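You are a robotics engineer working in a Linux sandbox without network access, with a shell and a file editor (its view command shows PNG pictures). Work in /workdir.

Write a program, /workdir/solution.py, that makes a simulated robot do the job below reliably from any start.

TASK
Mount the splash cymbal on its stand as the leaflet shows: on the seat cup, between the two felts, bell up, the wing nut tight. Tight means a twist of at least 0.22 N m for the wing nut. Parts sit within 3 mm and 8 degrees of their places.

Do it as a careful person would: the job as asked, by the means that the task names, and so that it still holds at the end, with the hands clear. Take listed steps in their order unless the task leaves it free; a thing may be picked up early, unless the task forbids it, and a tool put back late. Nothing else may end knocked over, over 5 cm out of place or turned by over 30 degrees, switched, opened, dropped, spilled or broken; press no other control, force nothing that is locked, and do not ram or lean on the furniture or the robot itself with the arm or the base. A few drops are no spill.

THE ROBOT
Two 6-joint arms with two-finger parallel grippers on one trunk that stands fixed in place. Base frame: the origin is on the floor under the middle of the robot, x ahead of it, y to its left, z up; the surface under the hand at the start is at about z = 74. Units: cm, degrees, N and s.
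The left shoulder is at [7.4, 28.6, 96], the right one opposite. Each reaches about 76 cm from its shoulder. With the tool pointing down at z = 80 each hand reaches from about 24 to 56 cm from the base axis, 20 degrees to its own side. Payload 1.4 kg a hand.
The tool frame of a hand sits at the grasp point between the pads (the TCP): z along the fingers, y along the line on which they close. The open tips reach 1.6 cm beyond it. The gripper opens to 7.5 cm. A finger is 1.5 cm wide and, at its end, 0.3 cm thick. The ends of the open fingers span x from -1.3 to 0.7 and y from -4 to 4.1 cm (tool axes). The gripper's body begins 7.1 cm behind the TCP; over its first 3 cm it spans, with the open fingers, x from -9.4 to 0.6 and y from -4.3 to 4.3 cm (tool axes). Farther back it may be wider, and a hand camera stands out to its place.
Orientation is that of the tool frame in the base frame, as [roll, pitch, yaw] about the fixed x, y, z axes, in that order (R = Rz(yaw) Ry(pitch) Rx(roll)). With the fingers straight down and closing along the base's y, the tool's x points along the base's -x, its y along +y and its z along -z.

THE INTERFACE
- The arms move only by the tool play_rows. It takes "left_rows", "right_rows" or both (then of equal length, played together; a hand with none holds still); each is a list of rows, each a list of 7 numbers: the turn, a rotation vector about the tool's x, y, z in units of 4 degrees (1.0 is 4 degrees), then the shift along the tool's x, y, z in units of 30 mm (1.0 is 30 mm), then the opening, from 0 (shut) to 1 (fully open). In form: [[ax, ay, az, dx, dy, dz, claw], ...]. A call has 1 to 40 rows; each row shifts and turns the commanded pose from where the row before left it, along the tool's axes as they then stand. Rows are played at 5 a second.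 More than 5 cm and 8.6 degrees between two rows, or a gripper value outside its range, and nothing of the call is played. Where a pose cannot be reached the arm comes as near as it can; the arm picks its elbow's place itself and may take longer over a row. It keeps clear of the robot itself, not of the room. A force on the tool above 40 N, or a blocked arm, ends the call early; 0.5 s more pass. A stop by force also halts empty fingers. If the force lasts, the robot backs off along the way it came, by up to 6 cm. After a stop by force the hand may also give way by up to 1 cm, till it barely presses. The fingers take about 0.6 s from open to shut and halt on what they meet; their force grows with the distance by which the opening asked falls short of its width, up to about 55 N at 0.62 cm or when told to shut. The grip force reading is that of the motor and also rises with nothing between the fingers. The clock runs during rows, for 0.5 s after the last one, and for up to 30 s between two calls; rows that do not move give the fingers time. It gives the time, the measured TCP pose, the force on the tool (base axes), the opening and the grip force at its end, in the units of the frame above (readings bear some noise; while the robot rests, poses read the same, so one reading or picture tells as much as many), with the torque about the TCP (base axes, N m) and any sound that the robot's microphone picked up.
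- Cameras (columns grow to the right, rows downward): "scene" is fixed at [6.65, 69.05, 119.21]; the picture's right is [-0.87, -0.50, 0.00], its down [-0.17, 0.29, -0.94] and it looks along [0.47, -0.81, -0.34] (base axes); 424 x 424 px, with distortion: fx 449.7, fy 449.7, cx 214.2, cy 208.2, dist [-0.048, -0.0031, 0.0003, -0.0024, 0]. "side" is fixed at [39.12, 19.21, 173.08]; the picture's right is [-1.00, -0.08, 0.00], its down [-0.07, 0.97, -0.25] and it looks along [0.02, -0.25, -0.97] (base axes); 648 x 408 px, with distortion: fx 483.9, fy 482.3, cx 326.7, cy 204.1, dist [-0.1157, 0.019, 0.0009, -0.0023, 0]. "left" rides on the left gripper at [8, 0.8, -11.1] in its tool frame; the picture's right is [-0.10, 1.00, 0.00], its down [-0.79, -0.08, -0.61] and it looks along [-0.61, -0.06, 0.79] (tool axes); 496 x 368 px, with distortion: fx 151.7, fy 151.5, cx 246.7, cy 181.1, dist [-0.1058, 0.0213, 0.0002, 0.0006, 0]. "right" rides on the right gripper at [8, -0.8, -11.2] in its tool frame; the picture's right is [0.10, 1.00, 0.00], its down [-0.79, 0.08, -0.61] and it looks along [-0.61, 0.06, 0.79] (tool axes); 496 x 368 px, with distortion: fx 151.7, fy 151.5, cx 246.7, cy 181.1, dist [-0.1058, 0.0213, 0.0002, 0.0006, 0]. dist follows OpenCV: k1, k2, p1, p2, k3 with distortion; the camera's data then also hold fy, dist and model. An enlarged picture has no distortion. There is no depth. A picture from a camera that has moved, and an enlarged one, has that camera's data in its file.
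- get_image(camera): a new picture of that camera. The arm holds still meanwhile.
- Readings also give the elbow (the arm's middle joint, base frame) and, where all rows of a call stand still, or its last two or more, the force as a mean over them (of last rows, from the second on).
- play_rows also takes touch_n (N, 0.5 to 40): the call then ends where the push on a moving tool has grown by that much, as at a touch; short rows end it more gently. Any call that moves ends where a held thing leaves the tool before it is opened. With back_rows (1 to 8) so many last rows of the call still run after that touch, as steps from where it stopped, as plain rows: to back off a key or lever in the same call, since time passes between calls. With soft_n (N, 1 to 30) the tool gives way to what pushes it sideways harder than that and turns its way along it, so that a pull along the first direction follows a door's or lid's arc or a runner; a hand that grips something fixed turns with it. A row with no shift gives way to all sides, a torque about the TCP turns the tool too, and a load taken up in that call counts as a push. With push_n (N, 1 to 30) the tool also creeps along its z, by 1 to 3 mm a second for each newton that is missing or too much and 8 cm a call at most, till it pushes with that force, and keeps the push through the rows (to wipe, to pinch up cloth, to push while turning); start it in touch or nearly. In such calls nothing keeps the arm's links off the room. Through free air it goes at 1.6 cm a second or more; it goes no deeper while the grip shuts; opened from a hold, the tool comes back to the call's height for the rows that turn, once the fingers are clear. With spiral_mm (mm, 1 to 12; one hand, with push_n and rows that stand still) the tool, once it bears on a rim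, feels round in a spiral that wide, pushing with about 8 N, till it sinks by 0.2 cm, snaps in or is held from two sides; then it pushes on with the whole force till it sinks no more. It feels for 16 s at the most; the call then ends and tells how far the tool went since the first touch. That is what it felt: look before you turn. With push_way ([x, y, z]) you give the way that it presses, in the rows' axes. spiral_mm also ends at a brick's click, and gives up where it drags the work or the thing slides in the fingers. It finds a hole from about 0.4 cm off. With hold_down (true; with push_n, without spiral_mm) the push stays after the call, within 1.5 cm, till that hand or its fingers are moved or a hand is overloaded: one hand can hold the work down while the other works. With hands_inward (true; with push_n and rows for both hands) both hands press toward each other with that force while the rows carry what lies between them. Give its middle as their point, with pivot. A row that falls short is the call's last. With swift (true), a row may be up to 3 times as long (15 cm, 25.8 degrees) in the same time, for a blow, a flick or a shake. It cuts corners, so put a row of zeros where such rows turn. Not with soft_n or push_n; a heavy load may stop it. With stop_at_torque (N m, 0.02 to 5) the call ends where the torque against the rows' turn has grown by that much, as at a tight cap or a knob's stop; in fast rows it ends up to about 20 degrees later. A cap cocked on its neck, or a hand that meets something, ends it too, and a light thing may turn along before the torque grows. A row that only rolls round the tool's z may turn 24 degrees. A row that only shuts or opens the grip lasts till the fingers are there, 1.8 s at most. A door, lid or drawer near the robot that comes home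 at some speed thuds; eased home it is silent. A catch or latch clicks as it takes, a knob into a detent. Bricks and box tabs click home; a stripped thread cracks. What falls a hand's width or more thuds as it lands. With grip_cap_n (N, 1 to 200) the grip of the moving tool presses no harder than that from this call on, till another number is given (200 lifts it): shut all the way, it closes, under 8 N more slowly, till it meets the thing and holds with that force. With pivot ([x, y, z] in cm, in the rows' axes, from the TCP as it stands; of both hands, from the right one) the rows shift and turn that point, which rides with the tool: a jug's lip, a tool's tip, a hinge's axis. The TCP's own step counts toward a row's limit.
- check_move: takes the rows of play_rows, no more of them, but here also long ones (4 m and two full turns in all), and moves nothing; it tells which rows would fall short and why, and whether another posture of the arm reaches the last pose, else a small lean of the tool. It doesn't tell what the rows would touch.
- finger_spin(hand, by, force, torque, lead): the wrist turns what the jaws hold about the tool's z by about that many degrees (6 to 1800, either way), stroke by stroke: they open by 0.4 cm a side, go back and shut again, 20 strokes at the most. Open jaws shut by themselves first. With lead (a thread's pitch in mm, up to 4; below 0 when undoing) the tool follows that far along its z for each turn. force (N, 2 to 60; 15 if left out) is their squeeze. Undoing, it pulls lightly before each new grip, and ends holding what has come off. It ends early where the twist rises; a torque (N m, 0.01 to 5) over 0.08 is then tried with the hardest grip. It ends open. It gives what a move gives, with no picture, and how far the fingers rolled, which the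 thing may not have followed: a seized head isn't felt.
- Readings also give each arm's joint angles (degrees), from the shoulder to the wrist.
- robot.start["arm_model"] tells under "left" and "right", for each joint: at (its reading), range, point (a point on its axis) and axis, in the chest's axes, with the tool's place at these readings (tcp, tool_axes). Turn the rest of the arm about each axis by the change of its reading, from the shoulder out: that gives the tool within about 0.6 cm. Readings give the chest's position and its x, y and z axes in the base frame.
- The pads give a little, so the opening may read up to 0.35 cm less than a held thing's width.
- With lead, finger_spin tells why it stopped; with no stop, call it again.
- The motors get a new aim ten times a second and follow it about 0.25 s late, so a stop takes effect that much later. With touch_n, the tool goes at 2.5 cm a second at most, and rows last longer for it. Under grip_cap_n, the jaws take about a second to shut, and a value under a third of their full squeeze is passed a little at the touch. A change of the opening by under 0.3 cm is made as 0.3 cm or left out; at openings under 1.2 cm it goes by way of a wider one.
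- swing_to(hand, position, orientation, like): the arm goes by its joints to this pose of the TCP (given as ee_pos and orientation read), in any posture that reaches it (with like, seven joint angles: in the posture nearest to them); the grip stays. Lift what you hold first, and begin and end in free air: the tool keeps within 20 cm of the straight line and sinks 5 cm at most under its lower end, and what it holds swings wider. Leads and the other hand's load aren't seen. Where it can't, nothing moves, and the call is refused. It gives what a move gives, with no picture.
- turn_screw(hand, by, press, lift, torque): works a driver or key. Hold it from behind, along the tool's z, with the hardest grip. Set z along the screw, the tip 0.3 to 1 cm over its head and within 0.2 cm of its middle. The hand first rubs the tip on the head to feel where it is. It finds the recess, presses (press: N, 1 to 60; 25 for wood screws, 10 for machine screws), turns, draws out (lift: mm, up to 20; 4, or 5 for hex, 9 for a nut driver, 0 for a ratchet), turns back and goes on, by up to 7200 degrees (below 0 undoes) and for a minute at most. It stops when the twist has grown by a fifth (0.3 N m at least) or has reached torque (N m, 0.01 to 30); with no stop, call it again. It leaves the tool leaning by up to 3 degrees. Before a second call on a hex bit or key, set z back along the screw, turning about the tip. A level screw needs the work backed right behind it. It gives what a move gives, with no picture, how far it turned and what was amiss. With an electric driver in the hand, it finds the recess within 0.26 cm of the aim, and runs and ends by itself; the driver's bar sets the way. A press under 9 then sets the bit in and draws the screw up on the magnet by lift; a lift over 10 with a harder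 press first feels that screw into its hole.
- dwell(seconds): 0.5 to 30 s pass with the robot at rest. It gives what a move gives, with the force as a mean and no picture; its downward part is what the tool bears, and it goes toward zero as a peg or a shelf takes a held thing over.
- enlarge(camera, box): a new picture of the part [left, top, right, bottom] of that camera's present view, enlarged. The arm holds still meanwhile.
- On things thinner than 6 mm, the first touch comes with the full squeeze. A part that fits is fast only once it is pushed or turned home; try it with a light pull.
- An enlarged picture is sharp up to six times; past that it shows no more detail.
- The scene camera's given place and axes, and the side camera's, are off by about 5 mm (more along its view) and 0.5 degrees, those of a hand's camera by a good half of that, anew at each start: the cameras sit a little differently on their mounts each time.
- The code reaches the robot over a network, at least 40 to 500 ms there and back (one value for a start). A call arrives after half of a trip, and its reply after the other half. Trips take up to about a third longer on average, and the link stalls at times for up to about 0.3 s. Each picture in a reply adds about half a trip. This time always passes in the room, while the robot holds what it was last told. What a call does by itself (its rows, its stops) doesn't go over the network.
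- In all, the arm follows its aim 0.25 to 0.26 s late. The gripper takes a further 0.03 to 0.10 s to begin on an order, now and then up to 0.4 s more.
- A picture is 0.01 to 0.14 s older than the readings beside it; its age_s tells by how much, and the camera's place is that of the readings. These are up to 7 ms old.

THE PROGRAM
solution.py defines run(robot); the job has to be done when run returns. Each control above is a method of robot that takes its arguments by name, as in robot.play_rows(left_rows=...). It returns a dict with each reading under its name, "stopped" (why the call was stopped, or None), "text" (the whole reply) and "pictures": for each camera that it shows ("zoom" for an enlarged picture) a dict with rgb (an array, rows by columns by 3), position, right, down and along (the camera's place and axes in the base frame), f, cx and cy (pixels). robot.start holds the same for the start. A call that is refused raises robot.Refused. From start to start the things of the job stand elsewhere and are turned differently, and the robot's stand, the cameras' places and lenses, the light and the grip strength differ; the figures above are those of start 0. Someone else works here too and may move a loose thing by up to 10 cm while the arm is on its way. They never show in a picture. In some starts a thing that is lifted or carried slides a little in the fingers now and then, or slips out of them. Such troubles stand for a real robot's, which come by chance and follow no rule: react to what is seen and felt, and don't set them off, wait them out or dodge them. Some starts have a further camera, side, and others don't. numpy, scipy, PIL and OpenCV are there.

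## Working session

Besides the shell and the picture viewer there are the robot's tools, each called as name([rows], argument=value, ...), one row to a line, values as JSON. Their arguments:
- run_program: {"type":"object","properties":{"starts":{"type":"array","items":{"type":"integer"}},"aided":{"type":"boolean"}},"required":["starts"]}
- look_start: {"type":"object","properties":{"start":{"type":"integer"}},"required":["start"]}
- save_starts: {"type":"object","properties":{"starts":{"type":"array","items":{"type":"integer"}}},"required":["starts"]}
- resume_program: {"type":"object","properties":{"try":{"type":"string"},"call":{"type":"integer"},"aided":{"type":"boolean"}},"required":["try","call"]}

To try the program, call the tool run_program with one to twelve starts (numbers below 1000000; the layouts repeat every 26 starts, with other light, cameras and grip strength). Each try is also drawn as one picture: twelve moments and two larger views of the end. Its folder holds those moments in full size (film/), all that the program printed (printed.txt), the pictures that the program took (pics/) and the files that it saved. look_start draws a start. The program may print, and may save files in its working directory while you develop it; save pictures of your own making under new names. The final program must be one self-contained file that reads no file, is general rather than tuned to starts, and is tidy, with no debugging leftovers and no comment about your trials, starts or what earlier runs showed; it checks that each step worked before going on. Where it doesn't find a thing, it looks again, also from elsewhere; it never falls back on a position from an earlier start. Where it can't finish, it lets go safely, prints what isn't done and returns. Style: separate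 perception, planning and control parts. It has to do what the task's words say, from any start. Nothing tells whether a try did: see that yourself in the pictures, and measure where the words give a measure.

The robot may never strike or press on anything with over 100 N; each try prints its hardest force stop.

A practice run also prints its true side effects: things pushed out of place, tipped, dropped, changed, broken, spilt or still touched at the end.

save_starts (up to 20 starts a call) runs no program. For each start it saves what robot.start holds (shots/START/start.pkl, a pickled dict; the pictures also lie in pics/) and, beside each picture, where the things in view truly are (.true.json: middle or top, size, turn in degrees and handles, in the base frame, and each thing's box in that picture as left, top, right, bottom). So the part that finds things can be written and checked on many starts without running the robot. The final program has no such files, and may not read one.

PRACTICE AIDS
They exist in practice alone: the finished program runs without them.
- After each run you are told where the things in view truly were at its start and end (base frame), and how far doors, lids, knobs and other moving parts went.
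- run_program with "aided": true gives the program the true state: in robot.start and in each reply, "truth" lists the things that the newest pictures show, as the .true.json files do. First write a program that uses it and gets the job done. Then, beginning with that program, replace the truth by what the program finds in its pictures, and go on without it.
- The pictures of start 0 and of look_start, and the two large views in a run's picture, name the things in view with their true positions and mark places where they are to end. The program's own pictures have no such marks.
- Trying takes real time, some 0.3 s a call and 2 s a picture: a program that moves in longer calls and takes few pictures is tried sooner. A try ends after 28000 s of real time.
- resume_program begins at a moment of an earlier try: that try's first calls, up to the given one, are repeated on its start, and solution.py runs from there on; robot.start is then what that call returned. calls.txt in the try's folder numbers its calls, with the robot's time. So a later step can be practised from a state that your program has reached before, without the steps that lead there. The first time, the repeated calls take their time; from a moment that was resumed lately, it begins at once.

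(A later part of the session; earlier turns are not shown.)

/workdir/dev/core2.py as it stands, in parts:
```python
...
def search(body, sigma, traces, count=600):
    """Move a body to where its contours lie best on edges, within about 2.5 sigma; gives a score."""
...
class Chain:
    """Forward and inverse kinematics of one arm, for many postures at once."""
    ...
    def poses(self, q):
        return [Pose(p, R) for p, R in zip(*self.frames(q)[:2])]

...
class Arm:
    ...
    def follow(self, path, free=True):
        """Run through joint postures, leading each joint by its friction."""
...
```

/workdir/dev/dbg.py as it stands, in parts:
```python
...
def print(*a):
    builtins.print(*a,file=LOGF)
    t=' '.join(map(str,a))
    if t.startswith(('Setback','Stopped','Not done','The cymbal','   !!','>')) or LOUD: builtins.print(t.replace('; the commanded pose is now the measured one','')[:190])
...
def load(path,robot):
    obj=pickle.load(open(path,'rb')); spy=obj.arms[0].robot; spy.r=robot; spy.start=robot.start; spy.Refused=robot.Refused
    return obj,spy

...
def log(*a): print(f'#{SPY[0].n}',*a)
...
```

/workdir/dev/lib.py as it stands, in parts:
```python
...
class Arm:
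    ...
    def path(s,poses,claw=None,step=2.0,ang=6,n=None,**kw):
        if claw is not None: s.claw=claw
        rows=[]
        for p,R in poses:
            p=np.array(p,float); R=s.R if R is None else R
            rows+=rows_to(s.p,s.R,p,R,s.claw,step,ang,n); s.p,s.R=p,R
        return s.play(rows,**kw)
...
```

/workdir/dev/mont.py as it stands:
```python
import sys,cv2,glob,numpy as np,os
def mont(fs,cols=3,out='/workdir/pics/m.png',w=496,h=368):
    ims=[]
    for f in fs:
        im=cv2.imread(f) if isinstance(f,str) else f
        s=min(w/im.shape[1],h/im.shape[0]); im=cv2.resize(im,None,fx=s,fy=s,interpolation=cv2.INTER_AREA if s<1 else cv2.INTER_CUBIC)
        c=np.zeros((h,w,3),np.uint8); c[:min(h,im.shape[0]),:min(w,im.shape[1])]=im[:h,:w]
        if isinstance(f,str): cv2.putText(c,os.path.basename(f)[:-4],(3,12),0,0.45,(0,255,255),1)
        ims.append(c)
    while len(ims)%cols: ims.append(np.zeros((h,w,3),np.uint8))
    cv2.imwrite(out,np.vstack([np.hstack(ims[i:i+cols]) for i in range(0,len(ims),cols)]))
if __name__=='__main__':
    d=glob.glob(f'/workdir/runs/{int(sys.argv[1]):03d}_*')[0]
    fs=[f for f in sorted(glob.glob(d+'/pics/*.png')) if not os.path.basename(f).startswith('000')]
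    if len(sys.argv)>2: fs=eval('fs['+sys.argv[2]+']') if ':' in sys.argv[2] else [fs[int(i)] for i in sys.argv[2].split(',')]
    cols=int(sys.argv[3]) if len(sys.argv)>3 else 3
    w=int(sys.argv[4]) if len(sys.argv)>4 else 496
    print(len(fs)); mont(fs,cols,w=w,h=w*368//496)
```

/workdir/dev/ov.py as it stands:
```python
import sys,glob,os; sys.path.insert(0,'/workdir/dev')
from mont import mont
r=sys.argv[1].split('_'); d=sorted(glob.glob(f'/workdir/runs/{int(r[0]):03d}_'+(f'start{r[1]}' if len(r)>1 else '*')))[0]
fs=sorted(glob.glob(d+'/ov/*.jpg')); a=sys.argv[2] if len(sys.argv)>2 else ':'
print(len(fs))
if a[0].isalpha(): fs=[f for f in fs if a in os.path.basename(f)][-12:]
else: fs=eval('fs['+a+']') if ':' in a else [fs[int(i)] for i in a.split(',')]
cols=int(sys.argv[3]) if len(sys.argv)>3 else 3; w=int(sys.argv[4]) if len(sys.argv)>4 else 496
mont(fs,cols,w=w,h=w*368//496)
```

```bash
cd /workdir; grep -v "saved" runs/034_start27/log.txt | cut -c1-250
```

```text
#6 board True [50.42 -3.12 74.9 ] 0.8 0.81
#7 find cymbal l True 0.96 [0.31 0.7 ] [50.32 15.08 80.33] t1 y3 | truth [50.0, 15.0, 80.4] y-90.0 t0
#8 find stand r True 0.85 [0.05 0.06] [50.49 -2.95 75.7 ] t0 y0 | truth [50.0, -3.0, 83.3] y-90.0 t0
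#9 find seat cup r True 1.00 [0.06 0.06] [ 46.16 -15.59  76.67] t1 y-2 | truth [45.5, -15.5, 76.7] y-90.0 t0
#10 find felt r True 0.91 [0.4  0.11] [ 55.89 -17.22  75.52] t0 y-2 | truth [55.1, -17.3, 75.5] y28.0 t0
#11 find felt r True 0.91 [0.39 0.12] [ 54.84 -23.97  75.52] t0 y1 | truth [54.0, -24.0, 75.5] y-90.0 t0
#12 find wing nut r True 0.83 [0.04 0.05] [ 45.82 -24.15  76.06] t0 y116 | truth [45.0, -24.0, 76.1] y-65.0 t0
#17 confirm seat cup r az20 l31 True 0.97 [-0.08 -0.05  0.08] t0 [array([0.05, 0.12], dtype=float32)]
#22 take True w 1.09 F [0.6, 0.7, 0.8] off [0.04 0.03 0.02]
#30 gauge seat cup True 1.00 rod 0.89 hole [0.13 0.06 1.89] t0.3 y29 d [ 0.15  0.13 -0.1 ] | truth [50.2, -2.9, 95.4] y-81.0 t0 tint [0.13 0.25] [0.08 0.16]
#40 gauge seat cup True 0.97 rod 0.91 hole [0.01 0.05 0.32] t0.4 y30 d [-0.07  0.08 -0.02] | truth [50.0, -2.9, 93.8] y-81.0 t0 tint [0.15 0.25] [0.09 0.16]
#43 lower False az30 l32 F [1.1, 0.7, 3.6] w 1.09
#52 gauge seat cup True 0.99 rod 0.91 hole [-0.01  0.08  0.67] t0.2 y31 d [-0.03  0.07 -0.  ] | truth [50.0, -2.9, 94.2] y-81.0 t0 tint [0.14 0.25] [0.09 0.15]
#64 gauge seat cup True 0.73 rod 0.79 hole [-0.03  0.03 -4.31] t0.1 y31 d [-0.08 -0.02  0.09] | truth [50.0, -3.0, 89.1] y-81.0 t0 tint [0.17 0.23] [0.13 0.16]
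#64 lower True az30 l32 F [-0.2, -0.6, 0.1] w 1.09
#70 gauge seat cup True 0.72 rod 0.77 hole [-0.03  0.02 -4.64] t0.2 y30 d [-0.02  0.03  0.06] | truth [50.0, -3.0, 88.9] y-81.0 t0 tint [0.14 0.26] [0.1  0.17]
#76 confirm felt r az39 l32 False 0.02 [0.11 0.02 0.01] t1 [array([0.06, 0.09], dtype=float32)]
#77 find felt r True 0.78 [0.22 0.14] [ 56.45 -11.69  75.54] t0 y-1 | truth [55.9, -11.7, 75.5] y28.0 t0
Setback: the felt is not where it was.
#83 confirm felt r az80 l32 True 0.77 [-0.05  0.18 -0.07] t1 [array([0.6 , 0.16], dtype=float32)]
#90 take True w 3.28 F [-2.1, 0.0, -0.1] off [ 0.09 -0.1   0.18]
#99 gauge felt True 0.72 rod 0.91 hole [-0.39 -0.18  2.15] t1.8 y32 d [-0.18 -0.15  0.01] | truth [49.7, -3.2, 94.5] y-19.0 t2 tint [0.48 0.17] [0.39 0.1 ]
#108 gauge felt True 0.71 rod 0.84 hole [0.19 0.13 0.89] t1.3 y35 d [-0.    0.02 -0.04] | truth [50.2, -2.9, 93.3] y-17.0 t1 tint [0.55 0.14] [0.45 0.15]
#117 gauge felt True 0.71 rod 0.92 hole [-0.15  0.04  0.45] t0.9 y35 d [-0.07  0.06 -0.02] | truth [49.9, -3.0, 92.8] y-17.0 t1 tint [0.49 0.16] [0.46 0.15]
#126 gauge felt True 0.68 rod 0.90 hole [-0.16 -0.07  0.44] t0.5 y36 d [-0.02  0.06 -0.  ] | truth [49.8, -3.1, 92.8] y-17.0 t0 tint [0.54 0.17] [0.41 0.14]
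#134 gauge felt True 0.76 rod 0.92 hole [-0.13 -0.04 -1.49] t0.7 y34 d [ 0.01 -0.03 -0.07] | truth [49.9, -3.0, 90.9] y-16.0 t1 tint [0.49 0.14] [0.55 0.14]
#134 lower True az33 l32 F [3.6, 2.1, 0.5] w 3.31
#140 gauge felt True 0.76 rod 0.88 hole [-0.1  -0.02 -3.78] t0.6 y35 d [-0.11 -0.02  0.03] | truth [49.9, -3.0, 88.6] y-16.0 t0 tint [0.66 0.14] [0.49 0.11]
#145 look l board 0.68 stand 0.07 d [ 0.61 -0.23  0.54] [ 0.08 -0.01 -0.72]
#147 look l board 0.47 stand 0.00 d [0. 0. 0.] [0. 0. 0.]
#148 confirm cymbal l az-60 l85 False 0.41 [ 0.38 -0.22  0.74] t3 [array([0.18, 0.31], dtype=float32)]
#149 find cymbal l True 0.72 [0.22 0.44] [53.89 12.12 80.4 ] t2 y-1 | truth [50.0, 15.0, 80.4] y-90.0 t0
Setback: the cymbal is not where it was.
#153 look l board 0.28 stand 0.00 d [0. 0. 0.] [0. 0. 0.]
#155 look l board 0.42 stand 0.00 d [0. 0. 0.] [0. 0. 0.]
#156 confirm cymbal l az-50 l85 False 0.59 [-0.68 -0.24  0.04] t6 [array([0.25, 0.31], dtype=float32)]
#157 find cymbal l False 0.64 [0.27 0.35] [53.15 11.9  80.44] t6 y-1 | truth [50.0, 15.0, 80.4] y-90.0 t0
Setback: the cymbal is not where it was.
#159 look l board 0.90 stand 0.87 d [-0.38 -0.23 -0.25] [-0.36  0.64 -0.11]
#160 find cymbal l True 0.97 [0.31 0.77] [50.23 15.07 80.4 ] t1 y-2 | truth [50.0, 15.0, 80.4] y-90.0 t0
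#164 look l board 0.70 stand 0.07 d [ 0.26 -0.01  0.19] [ 0.13 -0.19 -0.13]
#166 look l board 0.57 stand 0.00 d [-0.42  0.89 -0.37] [ 1.58 -0.59 -0.04]
#167 confirm cymbal l az-60 l84 False 0.71 [-0.09  0.13  0.94] t3 [array([0.2 , 0.26], dtype=float32)]
#169 find cymbal l True 0.81 [0.29 0.48] [51.17 14.66 78.2 ] t39 y52 | truth [50.0, 15.0, 80.4] y-90.0 t0
Setback: the cymbal is not where it was.
#173 look l board 0.57 stand 0.00 d [-0.37  0.78  0.23] [0.88 0.02 0.33]
#175 look l board 0.45 stand 0.00 d [0. 0. 0.] [0. 0. 0.]
#176 confirm cymbal l az-10 l58 False 0.39 [-0.08  0.09 -0.9 ] t42 [array([0.37, 0.72], dtype=float32)]
#177 find cymbal l True 0.80 [0.32 0.71] [50.77 15.76 80.41] t5 y4 | truth [50.0, 15.0, 80.4] y-90.0 t0
Setback: the cymbal is not where it was.
#181 look l board 0.78 stand 0.05 d [0.31 0.02 0.15] [-0.03 -0.24  0.16]
#183 look l board 0.65 stand 0.00 d [-0.11  0.13 -0.38] [ 0.51 -0.1  -0.09]
#184 confirm cymbal l az-60 l85 False 0.39 [-0.16  0.74  0.09] t5 [array([0.18, 0.26], dtype=float32)]
#185 find cymbal l True 0.83 [0.4  0.84] [51.33 14.38 77.86] t40 y64 | truth [50.0, 15.0, 80.4] y-90.0 t0
Setback: the cymbal is not where it was.
#189 look l board 0.57 stand 0.00 d [-0.17  0.51  0.12] [0.5  0.06 0.13]
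#191 look l board 0.33 stand 0.00 d [0. 0. 0.] [0. 0. 0.]
#192 confirm cymbal l az-10 l59 True 0.52 [-0.22  0.04 -0.46] t40 [array([0.35, 0.63], dtype=float32)]
#198 take False w 0.0 F [-0.3, 0.0, 1.2] off [-0.13  0.26  0.07]
Setback: the grip missed the cymbal.
#205 look l board 0.70 stand 0.00 d [-0.24  0.38 -0.06] [0.49 0.16 0.  ]
#207 look l board 0.51 stand 0.00 d [-0.06 -0.09 -0.24] [ 0.06 -0.14  0.23]
#208 confirm cymbal l az-10 l63 False 0.30 [-0.04 -0.51 -0.6 ] t40 [array([0.18, 0.15], dtype=float32)]
#209 find cymbal l True 1.00 [0.35 0.62] [49.98 15.16 81.48] t31 y119 | truth [50.2, 15.1, 81.0] y-87.0 t30
Setback: the cymbal is not where it was.
#217 confirm cymbal r az-6 l62 True 0.94 [ 0.09  0.13 -0.33] t30 [array([0.3 , 0.52], dtype=float32)]
#221 take True w 0.16 F [-0.3, -1.5, 0.7] off [-0.06  0.06  0.05]
#232 gauge cymbal True 0.90 rod 0.79 hole [-0.02  0.68  2.12] t5.1 y152 d [0.05 0.68 0.17] | truth [50.1, -2.4, 93.3] y-56.0 t5 tint [0.27 0.69] [0.31 0.8 ] [0.28 0.58] [0.25 0.56]
#242 gauge cymbal True 0.88 rod 0.84 hole [0.09 0.02 0.49] t4.9 y152 d [-0.01  0.09  0.09] | truth [50.2, -3.1, 91.7] y-56.0 t5 tint [0.26 0.57] [0.35 0.78] [0.31 0.57] [0.28 0.61]
#246 lower False az34 l86 F [-1.6, -0.5, 0.5] w 0.16
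#259 gauge cymbal True 0.89 rod 0.86 hole [ 0.05 -0.13  0.78] t5.0 y152 d [ 0.02 -0.03  0.11] | truth [50.1, -3.3, 92.0] y-56.0 t5 tint [0.25 0.52] [0.34 0.82] [0.31 0.58] [0.27 0.59]
#263 lower False az33 l86 F [-1.7, -0.6, 0.3] w 0.16
#274 gauge cymbal True 0.87 rod 0.85 hole [ 0.11 -0.08  0.57] t5.0 y152 d [ 0.07 -0.12  0.14] | truth [50.2, -3.2, 91.8] y-57.0 t5 tint [0.29 0.48] [0.36 0.75] [0.3  0.61] [0.29 0.58]
#278 lower False az33 l86 F [-0.8, 0.2, -0.5] w 0.16
#291 gauge cymbal True 0.87 rod 0.83 hole [-0.04 -0.01  0.32] t5.6 y154 d [-0.02  0.11  0.09] | truth [50.0, -3.2, 91.5] y-56.0 t6 tint [0.3  0.62] [0.33 0.8 ] [0.3  0.57] [0.28 0.6 ]
#295 lower False az33 l86 F [-0.8, -0.7, 0.3] w 0.16
#308 gauge cymbal True 0.89 rod 0.82 hole [-0.05 -0.07  0.62] t5.0 y153 d [ 0.06 -0.1   0.1 ] | truth [50.0, -3.2, 91.8] y-56.0 t5 tint [0.26 0.55] [0.35 0.74] [0.29 0.6 ] [0.26 0.58]
#312 lower False az33 l86 F [-0.3, 0.2, 0.5] w 0.16
#323 gauge cymbal True 0.88 rod 0.83 hole [ 0.07 -0.06  0.45] t5.3 y152 d [ 0.   -0.01  0.1 ] | truth [50.2, -3.2, 91.6] y-56.0 t6 tint [0.26 0.69] [0.36 0.81] [0.3  0.58] [0.26 0.59]
#327 lower False az34 l86 F [-1.8, -0.1, 0.1] w 0.16
Setback: the cymbal does not go on the rod.
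#341 find cymbal r True 0.72 [0.32 0.69] [50.52 14.75 80.35] t2 y9 | truth [49.9, 14.9, 80.4] y-103.0 t0
#346 look l board 0.75 stand 0.03 d [0.29 0.06 0.2 ] [-0.13 -0.22  0.24]
#348 look l board 0.63 stand 0.00 d [-0.08  0.25 -0.25] [-0.04  0.    0.01]
#349 confirm cymbal l az-60 l85 False 0.75 [ 0.08 -0.45  0.61] t2 [array([0.22, 0.35], dtype=float32)]
#351 find cymbal l True 0.65 [0.22 0.39] [51.61 13.68 80.41] t2 y-2 | truth [49.9, 14.9, 80.4] y-103.0 t0
Setback: the cymbal is not where it was.
Stopped: the cymbal is not where it was.
Not done: the cymbal is not mounted, the felt is not mounted, the wing nut is not mounted, the wing nut is not tight.
#353 end 462.9
```

```bash
cd /workdir; python3 - <<'E'
import pickle,sys,numpy as np
sys.path.insert(0,'dev')
from core2 import *
np.set_printoptions(precision=2,suppress=True,linewidth=200)
FL=pickle.load(open('runs/034_start27/follow.pkl','rb'))
st=pickle.load(open('shots/1/start.pkl','rb'))
for f in FL:
    if 30<=f['n']<=60 or 232<=f['n']<=264:
        ch=Chain(st,f['side']); P=ch.poses(f['q'])[0]; G=ch.poses(f['path'][-1])[0]; P0=ch.poses(f['q0'])[0]
        print(f['n'],f['side'][0],f['free'],'want',G.p-P0.p,'miss',P.p-G.p,'lag',np.degrees(f['aim']-f['q']),'c',np.degrees(f['x'])[:4],f['dir'][:4],f['F'])
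E
ls runs/034_start27/ov | sed -n 20,50p | tr '\n' ' '
```

```text
31 r True want [-0.12 -0.03  0.32] miss [ 0.11  0.09 -0.05] lag [ 0.29 -0.84 -1.03  0.65  0.6   0.24] c [ 0.07  0.2  -0.74  0.08] [ 1. -1. -1.  1.] [0.3, -0.1, 0.1]
32 r True want [-0.12 -0.09 -0.95] miss [0.12 0.08 0.34] lag [ 0.28 -0.97  0.86 -0.77  0.62 -0.19] c [ 0.11  0.11 -0.67  0.19] [ 1. -1.  1. -1.] [1.3, 1.0, 0.7]
33 r True want [-0.12 -0.08 -0.34] miss [ 0.01  0.06 -0.11] lag [ 0.2  -0.84 -0.02 -0.09  0.47  0.24] c [ 0.12  0.01 -0.2  -0.07] [ 1. -1.  1. -1.] [2.7, 1.8, 0.7]
34 r True want [-0.01 -0.06  0.1 ] miss [ 0.01 -0.08  0.07] lag [ 0.   -0.7  -0.85  0.43 -0.2  -0.15] c [ 0.1   0.01 -0.3   0.06] [-1. -1. -1.  1.] [1.4, 0.6, 0.2]
35 r True want [-0.01  0.08 -0.07] miss [-0.08  0.1   0.07] lag [ 0.16  0.9  -0.59  0.2  -0.    0.44] c [ 0.11  0.06 -0.34  0.07] [ 1.  1. -1.  1.] [0.1, -0.2, 0.5]
36 r True want [ 0.08 -0.1  -0.77] miss [ 0.03 -0.07 -0.17] lag [-0.06 -0.72 -0.36  0.1   0.3  -0.05] c [ 0.09  0.05 -0.28  0.  ] [-1. -1.  1. -1.] [2.5, 1.4, 0.4]
41 r False want [ 0.01 -0.06 -0.22] miss [0.01 0.07 0.05] lag [-0.17 -0.65 -0.17  0.04 -0.36 -0.07] c [ 0.08  0.08 -0.49  0.18] [-1. -1.  1. -1.] [1.9, 1.2, 0.6]
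42 r False want [-0.01 -0.07 -0.71] miss [0.05 0.06 0.46] lag [-0.12  0.92  0.97 -0.97 -0.32 -0.05] c [ 0.08  0.08 -0.49  0.18] [-1.  1.  1. -1.] [-1.9, -0.3, 4.6]
43 r False want [-0.06 -0.06 -1.12] miss [0.04 0.04 1.12] lag [-0.09 -0.14  1.29 -1.4  -0.3  -0.08] c [ 0.08  0.08 -0.49  0.18] [-1. -1.  1. -1.] [1.1, 0.7, 3.6]
44 r False want [-0.02 -0.02  1.59] miss [0.16 0.12 0.09] lag [-0.09  0.15  0.62 -0.33 -0.24 -0.05] c [ 0.08  0.08 -0.49  0.18] [-1.  1. -1.  1.] [-2.0, -0.7, -0.9]
45 r True want [-0.16 -0.1   0.6 ] miss [0.09 0.06 0.25] lag [-0.04 -1.17  0.32 -0.26 -0.13 -0.06] c [ 0.08  0.08 -0.49  0.18] [-1. -1. -1.  1.] [0.1, -0.4, -2.0]
46 r True want [-0.1  -0.06 -1.26] miss [-0.01 -0.04 -0.16] lag [-0.08 -0.96  0.17 -0.3   0.3  -0.04] c [ 0.08 -0.08  0.02 -0.14] [-1. -1.  1. -1.] [4.2, 1.7, 1.2]
47 r True want [0.01 0.05 0.16] miss [-0.04  0.01 -0.05] lag [-0.09 -0.88 -0.79  0.42 -0.21 -0.04] c [ 0.07 -0.09 -0.13 -0.05] [-1. -1. -1.  1.] [1.9, 0.8, -1.0]
48 r True want [ 0.04 -0.01 -0.65] miss [ 0.01 -0.01  0.14] lag [-0.04 -0.59 -0.12 -0.04 -0.19 -0.03] c [ 0.07 -0.09 -0.21 -0.01] [-1. -1.  1. -1.] [0.3, 0.0, -0.4]
53 r False want [ 0.03 -0.07 -0.55] miss [-0.03  0.08  0.14] lag [-0.22  1.03  0.19 -0.31 -0.4  -0.17] c [ 0.07  0.07 -0.35  0.12] [-1.  1.  1. -1.] [0.7, 0.6, 0.6]
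54 r False want [ 0.03 -0.08 -0.8 ] miss [-0.07  0.06  0.08] lag [-0.23  0.92  0.45 -0.64 -0.42 -0.16] c [ 0.07  0.07 -0.35  0.12] [-1.  1.  1. -1.] [0.7, 1.0, 1.6]
55 r False want [ 0.06 -0.06 -0.73] miss [-0.03 -0.    0.2 ] lag [-0.11 -0.73  0.46 -0.67 -0.32 -0.15] c [ 0.07  0.07 -0.35  0.12] [-1. -1.  1. -1.] [2.4, 1.5, 0.4]
56 r False want [ 0.02  0.   -0.85] miss [0.01 0.05 0.08] lag [-0.17  0.92  0.26 -0.32 -0.36 -0.14] c [ 0.07  0.07 -0.35  0.12] [-1.  1.  1. -1.] [-0.5, -0.2, 0.1]
57 r False want [-0.02 -0.05 -0.74] miss [-0.07  0.06 -0.05] lag [-0.21  0.88  0.06 -0.26 -0.38 -0.16] c [ 0.07  0.07 -0.35  0.12] [-1.  1.  1. -1.] [0.1, -0.6, 0.5]
58 r False want [ 0.06 -0.05 -0.6 ] miss [-0.06  0.05 -0.  ] lag [-0.21  1.06 -0.17 -0.03 -0.4  -0.15] c [ 0.07  0.07 -0.35  0.12] [-1.  1.  1. -1.] [0.2, -0.2, 0.7]
59 r False want [ 0.05 -0.05 -0.66] miss [-0.07  0.03  0.06] lag [-0.19  1.1  -0.08 -0.18 -0.4  -0.14] c [ 0.07  0.07 -0.35  0.12] [-1.  1.  1. -1.] [0.1, 0.3, -0.9]
60 r False want [ 0.06 -0.03 -0.72] miss [0.03 0.02 0.08] lag [-0.12  1.07 -0.04 -0.03 -0.38 -0.14] c [ 0.07  0.07 -0.35  0.12] [-1.  1.  1. -1.] [-0.2, -0.6, 0.1]
233 r True want [ 0.02 -0.69  0.17] miss [-0.    0.08  0.09] lag [-0.42 -1.15 -0.22 -1.67 -0.97  0.65] c [-0.09 -0.51 -0.6  -1.86] [-1. -1.  1.  1.] [1.6, 0.6, -2.7]
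234 r True want [-0.03 -0.09 -1.08] miss [-0.03  0.06 -0.2 ] lag [-0.4   0.35 -1.02 -2.67 -0.83  0.86] c [-0.18 -0.41 -0.63 -1.93] [-1.  1. -1. -1.] [-1.6, 0.1, -0.9]
235 r True want [ 0.03 -0.06  0.22] miss [-0.01  0.07 -0.01] lag [-0.44 -1.41 -0.14 -2.31 -0.84  1.22] c [-0.22 -0.45 -0.61 -2.1 ] [-1. -1.  1. -1.] [0.6, 0.3, -2.0]
236 r True want [ 0.01 -0.07 -0.68] miss [ 0.12 -0.07 -0.09] lag [-0.2  -0.04 -0.7  -2.22 -0.53  0.7 ] c [-0.25 -0.49 -0.6  -2.05] [-1.  1. -1. -1.] [-1.4, 0.4, -1.3]
243 r False want [-0.09 -0.02 -0.4 ] miss [0.04 0.   0.04] lag [-0.22  0.16  0.03 -2.16 -0.61  0.82] c [-0.18 -0.64 -0.47 -1.98] [-1.  1.  1. -1.] [0.4, 0.4, -1.3]
244 r False want [-0.05 -0.01 -0.71] miss [-0.04  0.02 -0.07] lag [-0.25  0.14 -0.95 -2.35 -0.58  1.14] c [-0.18 -0.64 -0.47 -1.98] [-1.  1. -1. -1.] [-0.8, -0.7, 0.0]
245 r False want [ 0.03 -0.02 -0.6 ] miss [ 0.05 -0.    0.18] lag [-0.31  0.32 -0.88 -2.17 -0.59  0.51] c [-0.18 -0.64 -0.47 -1.98] [-1.  1. -1. -1.] [-0.8, -0.2, -0.3]
246 r False want [-0.06  0.   -0.85] miss [ 0.22 -0.01  0.85] lag [-0.26  0.52 -0.72 -1.08 -0.03  0.51] c [-0.18 -0.64 -0.47 -1.98] [-1.  1. -1. -1.] [-1.6, -0.5, 0.5]
247 r False want [-0.19  0.02  2.6 ] miss [ 0.15 -0.04  0.32] lag [ 0.03 -1.36  0.2  -1.46 -0.06  0.65] c [-0.18 -0.64 -0.47 -1.98] [ 1. -1.  1.  1.] [0.0, -0.1, -3.3]
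248 r True want [-0.15  0.04  0.42] miss [0.13 0.02 0.18] lag [ 0.   -1.6   0.3  -1.44  0.06  0.64] c [-0.18 -0.64 -0.47 -1.98] [ 1. -1.  1.  1.] [0.7, 0.0, -2.8]
249 r True want [-0.13 -0.02 -1.17] miss [ 0.05 -0.01 -0.18] lag [ 0.01 -0.32  0.23 -1.81  0.05  0.69] c [-0.16 -0.68 -0.35 -1.91] [ 1.  1.  1. -1.] [0.5, 0.3, -0.7]
250 r True want [-0.05  0.01  0.19] miss [-0.12  0.02 -0.25] lag [-0.17 -1.8  -0.17 -1.37 -0.36  0.68] c [-0.15 -0.88 -0.29 -1.72] [ 1. -1.  1.  1.] [1.5, 0.3, -4.3]
251 r True want [ 0.12 -0.02  0.25] miss [ 0.01 -0.06  0.09] lag [-0.24 -1.63 -0.88 -1.39 -0.61  0.7 ] c [-0.21 -0.91 -0.4  -1.72] [-1. -1. -1.  1.] [-0.3, 0.2, -2.1]
252 r True want [-0.01  0.06 -0.09] miss [0.07 0.03 0.05] lag [-0.14  0.03 -0.77 -1.46 -0.42  0.81] c [-0.17 -0.87 -0.41 -1.72] [ 1.  1. -1.  1.] [0.1, 0.7, -0.7]
253 r True want [-0.1  -0.05 -0.75] miss [ 0.01 -0.08  0.15] lag [-0.25  0.21 -0.04 -2.05 -0.78  1.28] c [-0.21 -0.85 -0.39 -1.72] [-1.  1.  1. -1.] [0.6, -0.6, -1.2]
260 r False want [-0.05  0.13 -0.68] miss [-0.04 -0.05 -0.  ] lag [ 0.07  0.12 -0.95 -2.07  0.03  0.65] c [-0.17 -0.78 -0.42 -1.71] [ 1.  1. -1. -1.] [-1.4, 0.0, -0.7]
261 r False want [ 0.05  0.06 -0.66] miss [ 0.02 -0.05  0.05] lag [ 0.05  0.16 -0.86 -2.15 -0.11  0.62] c [-0.17 -0.78 -0.42 -1.71] [ 1.  1. -1. -1.] [-1.1, 0.3, -0.2]
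262 r False want [-0.03  0.05 -0.72] miss [-0.03 -0.08  0.23] lag [ 0.07  0.4  -1.1  -1.89 -0.1   0.68] c [-0.17 -0.78 -0.42 -1.71] [ 1.  1. -1. -1.] [-1.3, 0.5, -0.5]
263 r False want [ 0.02  0.08 -0.89] miss [0.18 0.04 0.9 ] lag [-0.01  0.68 -0.71 -1.31 -0.08  0.61] c [-0.17 -0.78 -0.42 -1.71] [ 1.  1. -1. -1.] [-1.7, -0.6, 0.3]
264 r False want [-0.14 -0.03  2.54] miss [0.02 0.03 0.25] lag [-0.03 -1.41  0.03 -1.22 -0.08  0.7 ] c [-0.17 -0.78 -0.42 -1.71] [ 1. -1.  1.  1.] [0.2, 0.3, -1.9]
020_confirm.jpg 021_find_felt.jpg 022_confirm.jpg 023_gauge.jpg 024_gauge.jpg 025_gauge.jpg 026_gauge.jpg 027_gauge.jpg 028_gauge.jpg 029_gauge.jpg 030_gauge.jpg 031_gauge.jpg 032_gauge.jpg 033_gauge.jpg 034_gauge.jpg 035_look.jpg 036_look.jpg 037_confirm.jpg 038_find_cymbal.jpg 039_look.jpg 040_look.jpg 041_confirm.jpg 042_find_cymbal.jpg 043_findwide.jpg 044_look.jpg 045_find_cymbal.jpg 046_look.jpg 047_look.jpg 048_confirm.jpg 049_find_cymbal.jpg 050_look.jpg 
```

```bash
cd /workdir; for d in runs/02[7-9]* runs/03[0-4]*; do [ -f $d/log.txt ] && { echo -n "$d: "; awk '/ gauge /{k=$3} / lower /{printf "%s:%s ", k, substr($3,1,1)}' $d/log.txt; echo; }; done; python3 dev/ov.py 34_27 34:50 4 400
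```

```text
runs/028_start26: seat:F seat:T felt:T cymbal:T felt:T wing:T 
runs/028_start27: seat:T felt:T cymbal:T felt:T wing:F wing:T 
runs/028_start28: seat:T felt:T 
runs/028_start29: seat:T felt:T cymbal:T felt:T wing:T 
runs/028_start30: seat:F seat:T felt:T cymbal:T felt:T wing:T 
runs/028_start31: seat:T felt:T cymbal:T felt:T wing:T 
runs/028_start32: seat:T felt:T cymbal:T felt:T wing:T 
runs/028_start33: seat:T felt:T cymbal:T felt:T wing:T 
runs/028_start34: seat:T 
runs/028_start35: seat:T felt:T 
runs/028_start37: seat:T felt:T cymbal:T felt:T wing:T 
runs/028_start38: seat:T felt:T cymbal:T felt:T wing:T 
runs/029_start0: seat:T felt:T cymbal:T felt:T wing:T 
runs/029_start28: seat:T felt:T cymbal:T felt:T wing:T 
runs/029_start34: seat:T felt:T cymbal:T felt:T 
runs/029_start35: seat:T felt:T cymbal:T felt:T wing:T 
runs/029_start36: seat:T felt:T cymbal:T felt:T wing:T 
runs/029_start4: seat:T felt:T cymbal:F cymbal:F cymbal:F cymbal:T felt:T wing:T 
runs/030_start10: 
runs/030_start12: 
runs/030_start34: 
runs/030_start36: 
runs/030_start38: 
runs/030_start8: 
runs/031_start1: seat:T 
runs/031_start3: seat:T felt:T cymbal:T felt:T 
runs/031_start5: seat:T felt:T cymbal:T felt:T 
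runs/031_start7: seat:T felt:T cymbal:T felt:T 
runs/032_start1: felt:T cymbal:F cymbal:T felt:T 
runs/032_start11: seat:T felt:T cymbal:T felt:T 
runs/032_start6: seat:T felt:T cymbal:F cymbal:T felt:T 
runs/032_start9: seat:F seat:T felt:T cymbal:F cymbal:T felt:T 
runs/034_start27: seat:F seat:T felt:T cymbal:F cymbal:F cymbal:F cymbal:F cymbal:F cymbal:F 
runs/034_start32: seat:T felt:T cymbal:T felt:T felt:T wing:T 
runs/034_start34: seat:T felt:T cymbal:T felt:T wing:T 
runs/034_start37: seat:T felt:T cymbal:T felt:T wing:T 
98
```

View /workdir/pics/m.png

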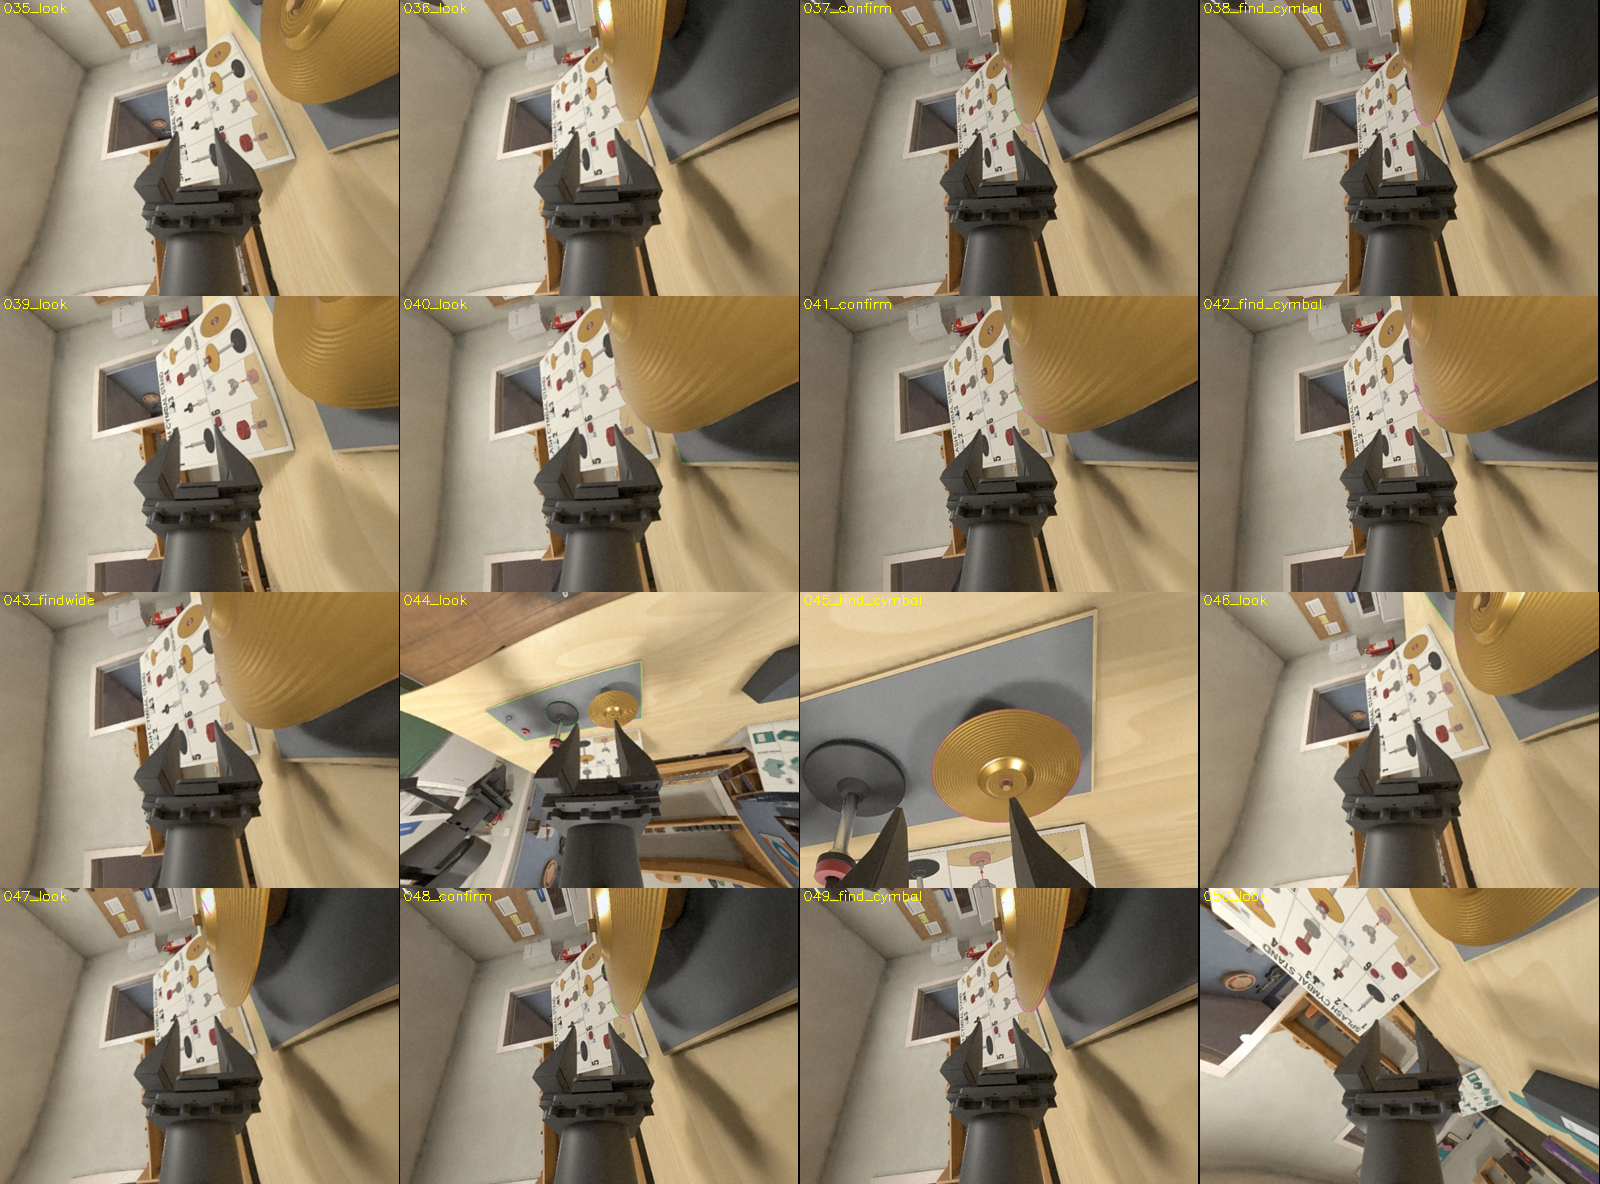

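```bash
cd /workdir; python3 - <<'E'
import re,glob,numpy as np
np.set_printoptions(precision=2,suppress=True,linewidth=200)
D={}
for f in glob.glob('runs/03*/log.txt'):
    for l in open(f):
        m=re.match(r'#\d+ (confirm|gauge) (seat cup|felt|cymbal|wing nut) (.*)',l)
        if not m: continue
        a=re.search(r'(True|False) (\d\.\d\d)',l); 
        if float(a.group(2))<.55: continue
        tail=l.split('tint')[-1] if m.group(1)=='gauge' else l.split('[array',1)[-1]
        T=[[float(x) for x in t.replace(',',' ').split()] for t in re.findall(r'\[([-\d. ,]+)\]',tail)]
        ref={'seat cup':(.08,.08),'wing nut':(.08,.08),'felt':(.65,.07),'cymbal':(.33,.72)}[m.group(2)]
        if T: D.setdefault((m.group(2),m.group(1)),[]).append(min(T,key=lambda t:np.hypot(*(np.array(t)-ref))))
for k,v in sorted(D.items()):
    v=np.array(v); ref={'seat cup':(.08,.08),'wing nut':(.08,.08),'felt':(.65,.07),'cymbal':(.33,.72)}[k[0]]
    print(k,len(v),np.percentile(v[:,0],[0,5,50,95,100]),np.percentile(v[:,1],[0,5,50,95,100]),np.sort(np.hypot(*(v-ref).T))[-5:])
E
grep -h "confirm cymbal" runs/02[89]*/log.txt runs/03*/log.txt | grep -v "az-10" | cut -c1-130; grep -h -B3 "confirm cymbal" runs/034_start3*/log.txt | cut -c1-130
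```

```text
('cymbal', 'confirm') 14 [0.2  0.21 0.3  0.36 0.36] [0.26 0.29 0.48 0.55 0.56] [0.25 0.3  0.39 0.42 0.48]
('cymbal', 'gauge') 61 [0.2  0.27 0.34 0.39 0.39] [0.57 0.63 0.71 0.77 0.82] [0.09 0.09 0.1  0.1  0.2 ]
('felt', 'confirm') 58 [0.4  0.43 0.61 0.69 0.7 ] [-0.06 -0.05  0.08  0.14  0.16] [0.25 0.25 0.26 0.26 0.28]
('felt', 'gauge') 97 [0.31 0.37 0.51 0.65 0.73] [0.02 0.03 0.1  0.17 0.2 ] [0.3  0.31 0.31 0.33 0.34]
('seat cup', 'confirm') 24 [-0.13 -0.12  0.08  0.13  0.13] [-0.08 -0.07  0.1   0.13  0.15] [0.21 0.25 0.25 0.25 0.26]
('seat cup', 'gauge') 52 [0.04 0.07 0.09 0.14 0.16] [0.06 0.08 0.14 0.2  0.24] [0.13 0.14 0.14 0.15 0.16]
('wing nut', 'confirm') 93 [-0.16 -0.15  0.04  0.15  0.28] [-0.11 -0.1   0.02  0.2   0.33] [0.29 0.29 0.29 0.3  0.32]
('wing nut', 'gauge') 92 [0.06 0.09 0.17 0.28 0.34] [0.08 0.13 0.23 0.36 0.42] [0.31 0.32 0.35 0.35 0.37]
#138 confirm cymbal l az-61 l84 True 0.90 [-0.1  -0.13 -0.03] t0
#139 confirm cymbal l az-60 l85 True 0.82 [-0.21 -0.18  0.04] t1
#138 confirm cymbal l az-60 l85 False 0.30 [-0.24 -0.07  0.02] t2
#156 confirm cymbal l az-60 l85 False 0.28 [ 0.06 -0.    0.01] t2
#174 confirm cymbal l az-60 l85 False 0.25 [ 0.12 -0.05  0.01] t1
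#192 confirm cymbal l az-60 l85 False 0.31 [-0.42  0.01  0.  ] t1
#210 confirm cymbal l az-60 l85 False 0.29 [ 0.29 -0.32  0.03] t3
#228 confirm cymbal l az-59 l85 False 0.33 [-0.03  0.   -0.  ] t2
#246 confirm cymbal l az-59 l85 False 0.28 [-0.23  0.05  0.02] t1
#263 confirm cymbal l az-60 l85 False 0.31 [ 0.29 -0.11  0.03] t3
#279 confirm cymbal l az-59 l85 False 0.37 [ 0.27  0.36 -0.  ] t2
#105 confirm cymbal l az-59 l85 True 0.88 [-0.27 -0.04  0.05] t0
#141 confirm cymbal l az-50 l80 True 0.96 [-0.25 -0.06 -0.01] t1
#102 confirm cymbal l az-50 l80 True 0.86 [-0.29 -0.01  0.01] t1
#120 confirm cymbal l az-49 l80 True 0.87 [-0.09 -0.04  0.01] t0
#110 confirm cymbal l az-50 l85 True 0.94 [-0.13 -0.07 -0.02] t0
#112 confirm cymbal l az-50 l84 True 0.85 [-0.32 -0.01 -0.05] t2
#117 confirm cymbal l az-60 l85 True 0.97 [-0.13 -0.05 -0.05] t1
#130 confirm cymbal l az-49 l85 True 0.86 [-0.35 -0.2   0.02] t2
#106 confirm cymbal l az-60 l85 True 0.93 [-0.07 -0.18 -0.08] t1
#138 confirm cymbal l az-60 l85 True 0.96 [-0.41  0.21 -0.07] t1
#116 confirm cymbal l az-60 l85 True 0.91 [-0.41 -0.04  0.1 ] t0
#172 confirm cymbal l az-50 l85 True 0.77 [-0.16 -0.19  0.08] t1
#114 confirm cymbal l az-70 l85 True 0.98 [ 0.29  0.01 -0.06] t1
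#117 confirm cymbal l az-60 l85 True 0.91 [-0.05 -0.08 -0.06] t0
#289 confirm cymbal l az-60 l85 True 0.94 [-0.07 -0.08 -0.03] t0 [array([0.36, 0.54], dtype=float32)]
#228 confirm cymbal l az-50 l85 True 0.78 [-0.19 -0.08  0.01] t0 [array([0.32, 0.48], dtype=float32)]
#248 confirm cymbal l az-50 l85 True 0.82 [-0.18 -0.08 -0.02] t0 [array([0.3 , 0.52], dtype=float32)]
#139 confirm cymbal l az-60 l85 True 0.93 [-0.04 -0.24 -0.03] t0 [array([0.29, 0.48], dtype=float32)]
#203 confirm cymbal l az-60 l85 True 0.98 [-0.14 -0.14 -0.11] t0 [array([0.34, 0.56], dtype=float32)]
#218 confirm cymbal l az-50 l85 True 0.94 [-0.06 -0.03 -0.11] t0 [array([0.36, 0.47], dtype=float32)]
#199 confirm cymbal l az-50 l85 True 0.77 [ 1.05 -0.2  -0.57] t1 [array([0.3, 0.5], dtype=float32)]
#148 confirm cymbal l az-60 l85 False 0.41 [ 0.38 -0.22  0.74] t3 [array([0.18, 0.31], dtype=float32)]
#156 confirm cymbal l az-50 l85 False 0.59 [-0.68 -0.24  0.04] t6 [array([0.25, 0.31], dtype=float32)]
#167 confirm cymbal l az-60 l84 False 0.71 [-0.09  0.13  0.94] t3 [array([0.2 , 0.26], dtype=float32)]
#184 confirm cymbal l az-60 l85 False 0.39 [-0.16  0.74  0.09] t5 [array([0.18, 0.26], dtype=float32)]
#217 confirm cymbal r az-6 l62 True 0.94 [ 0.09  0.13 -0.33] t30 [array([0.3 , 0.52], dtype=float32)]
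#349 confirm cymbal l az-60 l85 False 0.75 [ 0.08 -0.45  0.61] t2 [array([0.22, 0.35], dtype=float32)]
#136 confirm cymbal l az-60 l85 True 0.89 [-0.54  0.09  0.4 ] t1 [array([0.31, 0.42], dtype=float32)]
#120 confirm cymbal l az-60 l85 True 0.97 [-0.18  0.82 -0.68] t3 [array([0.29, 0.48], dtype=float32)]
#105 confirm cymbal l az-60 l85 True 0.93 [-0.15 -0.05 -0.03] t0 [array([0.36, 0.54], dtype=float32)]
saved 129 mount2
#133 look l board 0.96 stand 0.00 d [1.2  0.5  0.67] [-0.02 -2.25  1.77]
#135 look l board 0.85 stand 0.00 d [-0.    0.    0.19] [ 0.11 -0.06  0.18]
#136 confirm cymbal l az-60 l85 True 0.89 [-0.54  0.09  0.4 ] t1 [array([0.31, 0.42], dtype=float32)]
--
saved 112 mount2
#117 look l board 0.74 stand 0.05 d [-0.17 -0.01 -0.09] [-0.1   0.16  0.04]
#119 look l board 0.54 stand 0.05 d [0.17 0.03 0.18] [-0.45  0.14  0.15]
#120 confirm cymbal l az-60 l85 True 0.97 [-0.18  0.82 -0.68] t3 [array([0.29, 0.48], dtype=float32)]
--
saved 97 mount2
#102 look l board 1.00 stand 0.28 d [-0.06 -0.29  0.21] [-0.33  0.56 -0.47]
#104 look l board 0.98 stand 0.00 d [ 0.01 -0.05  0.03] [-0.02  0.01 -0.01]
#105 confirm cymbal l az-60 l85 True 0.93 [-0.15 -0.05 -0.03] t0 [array([0.36, 0.54], dtype=float32)]
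```

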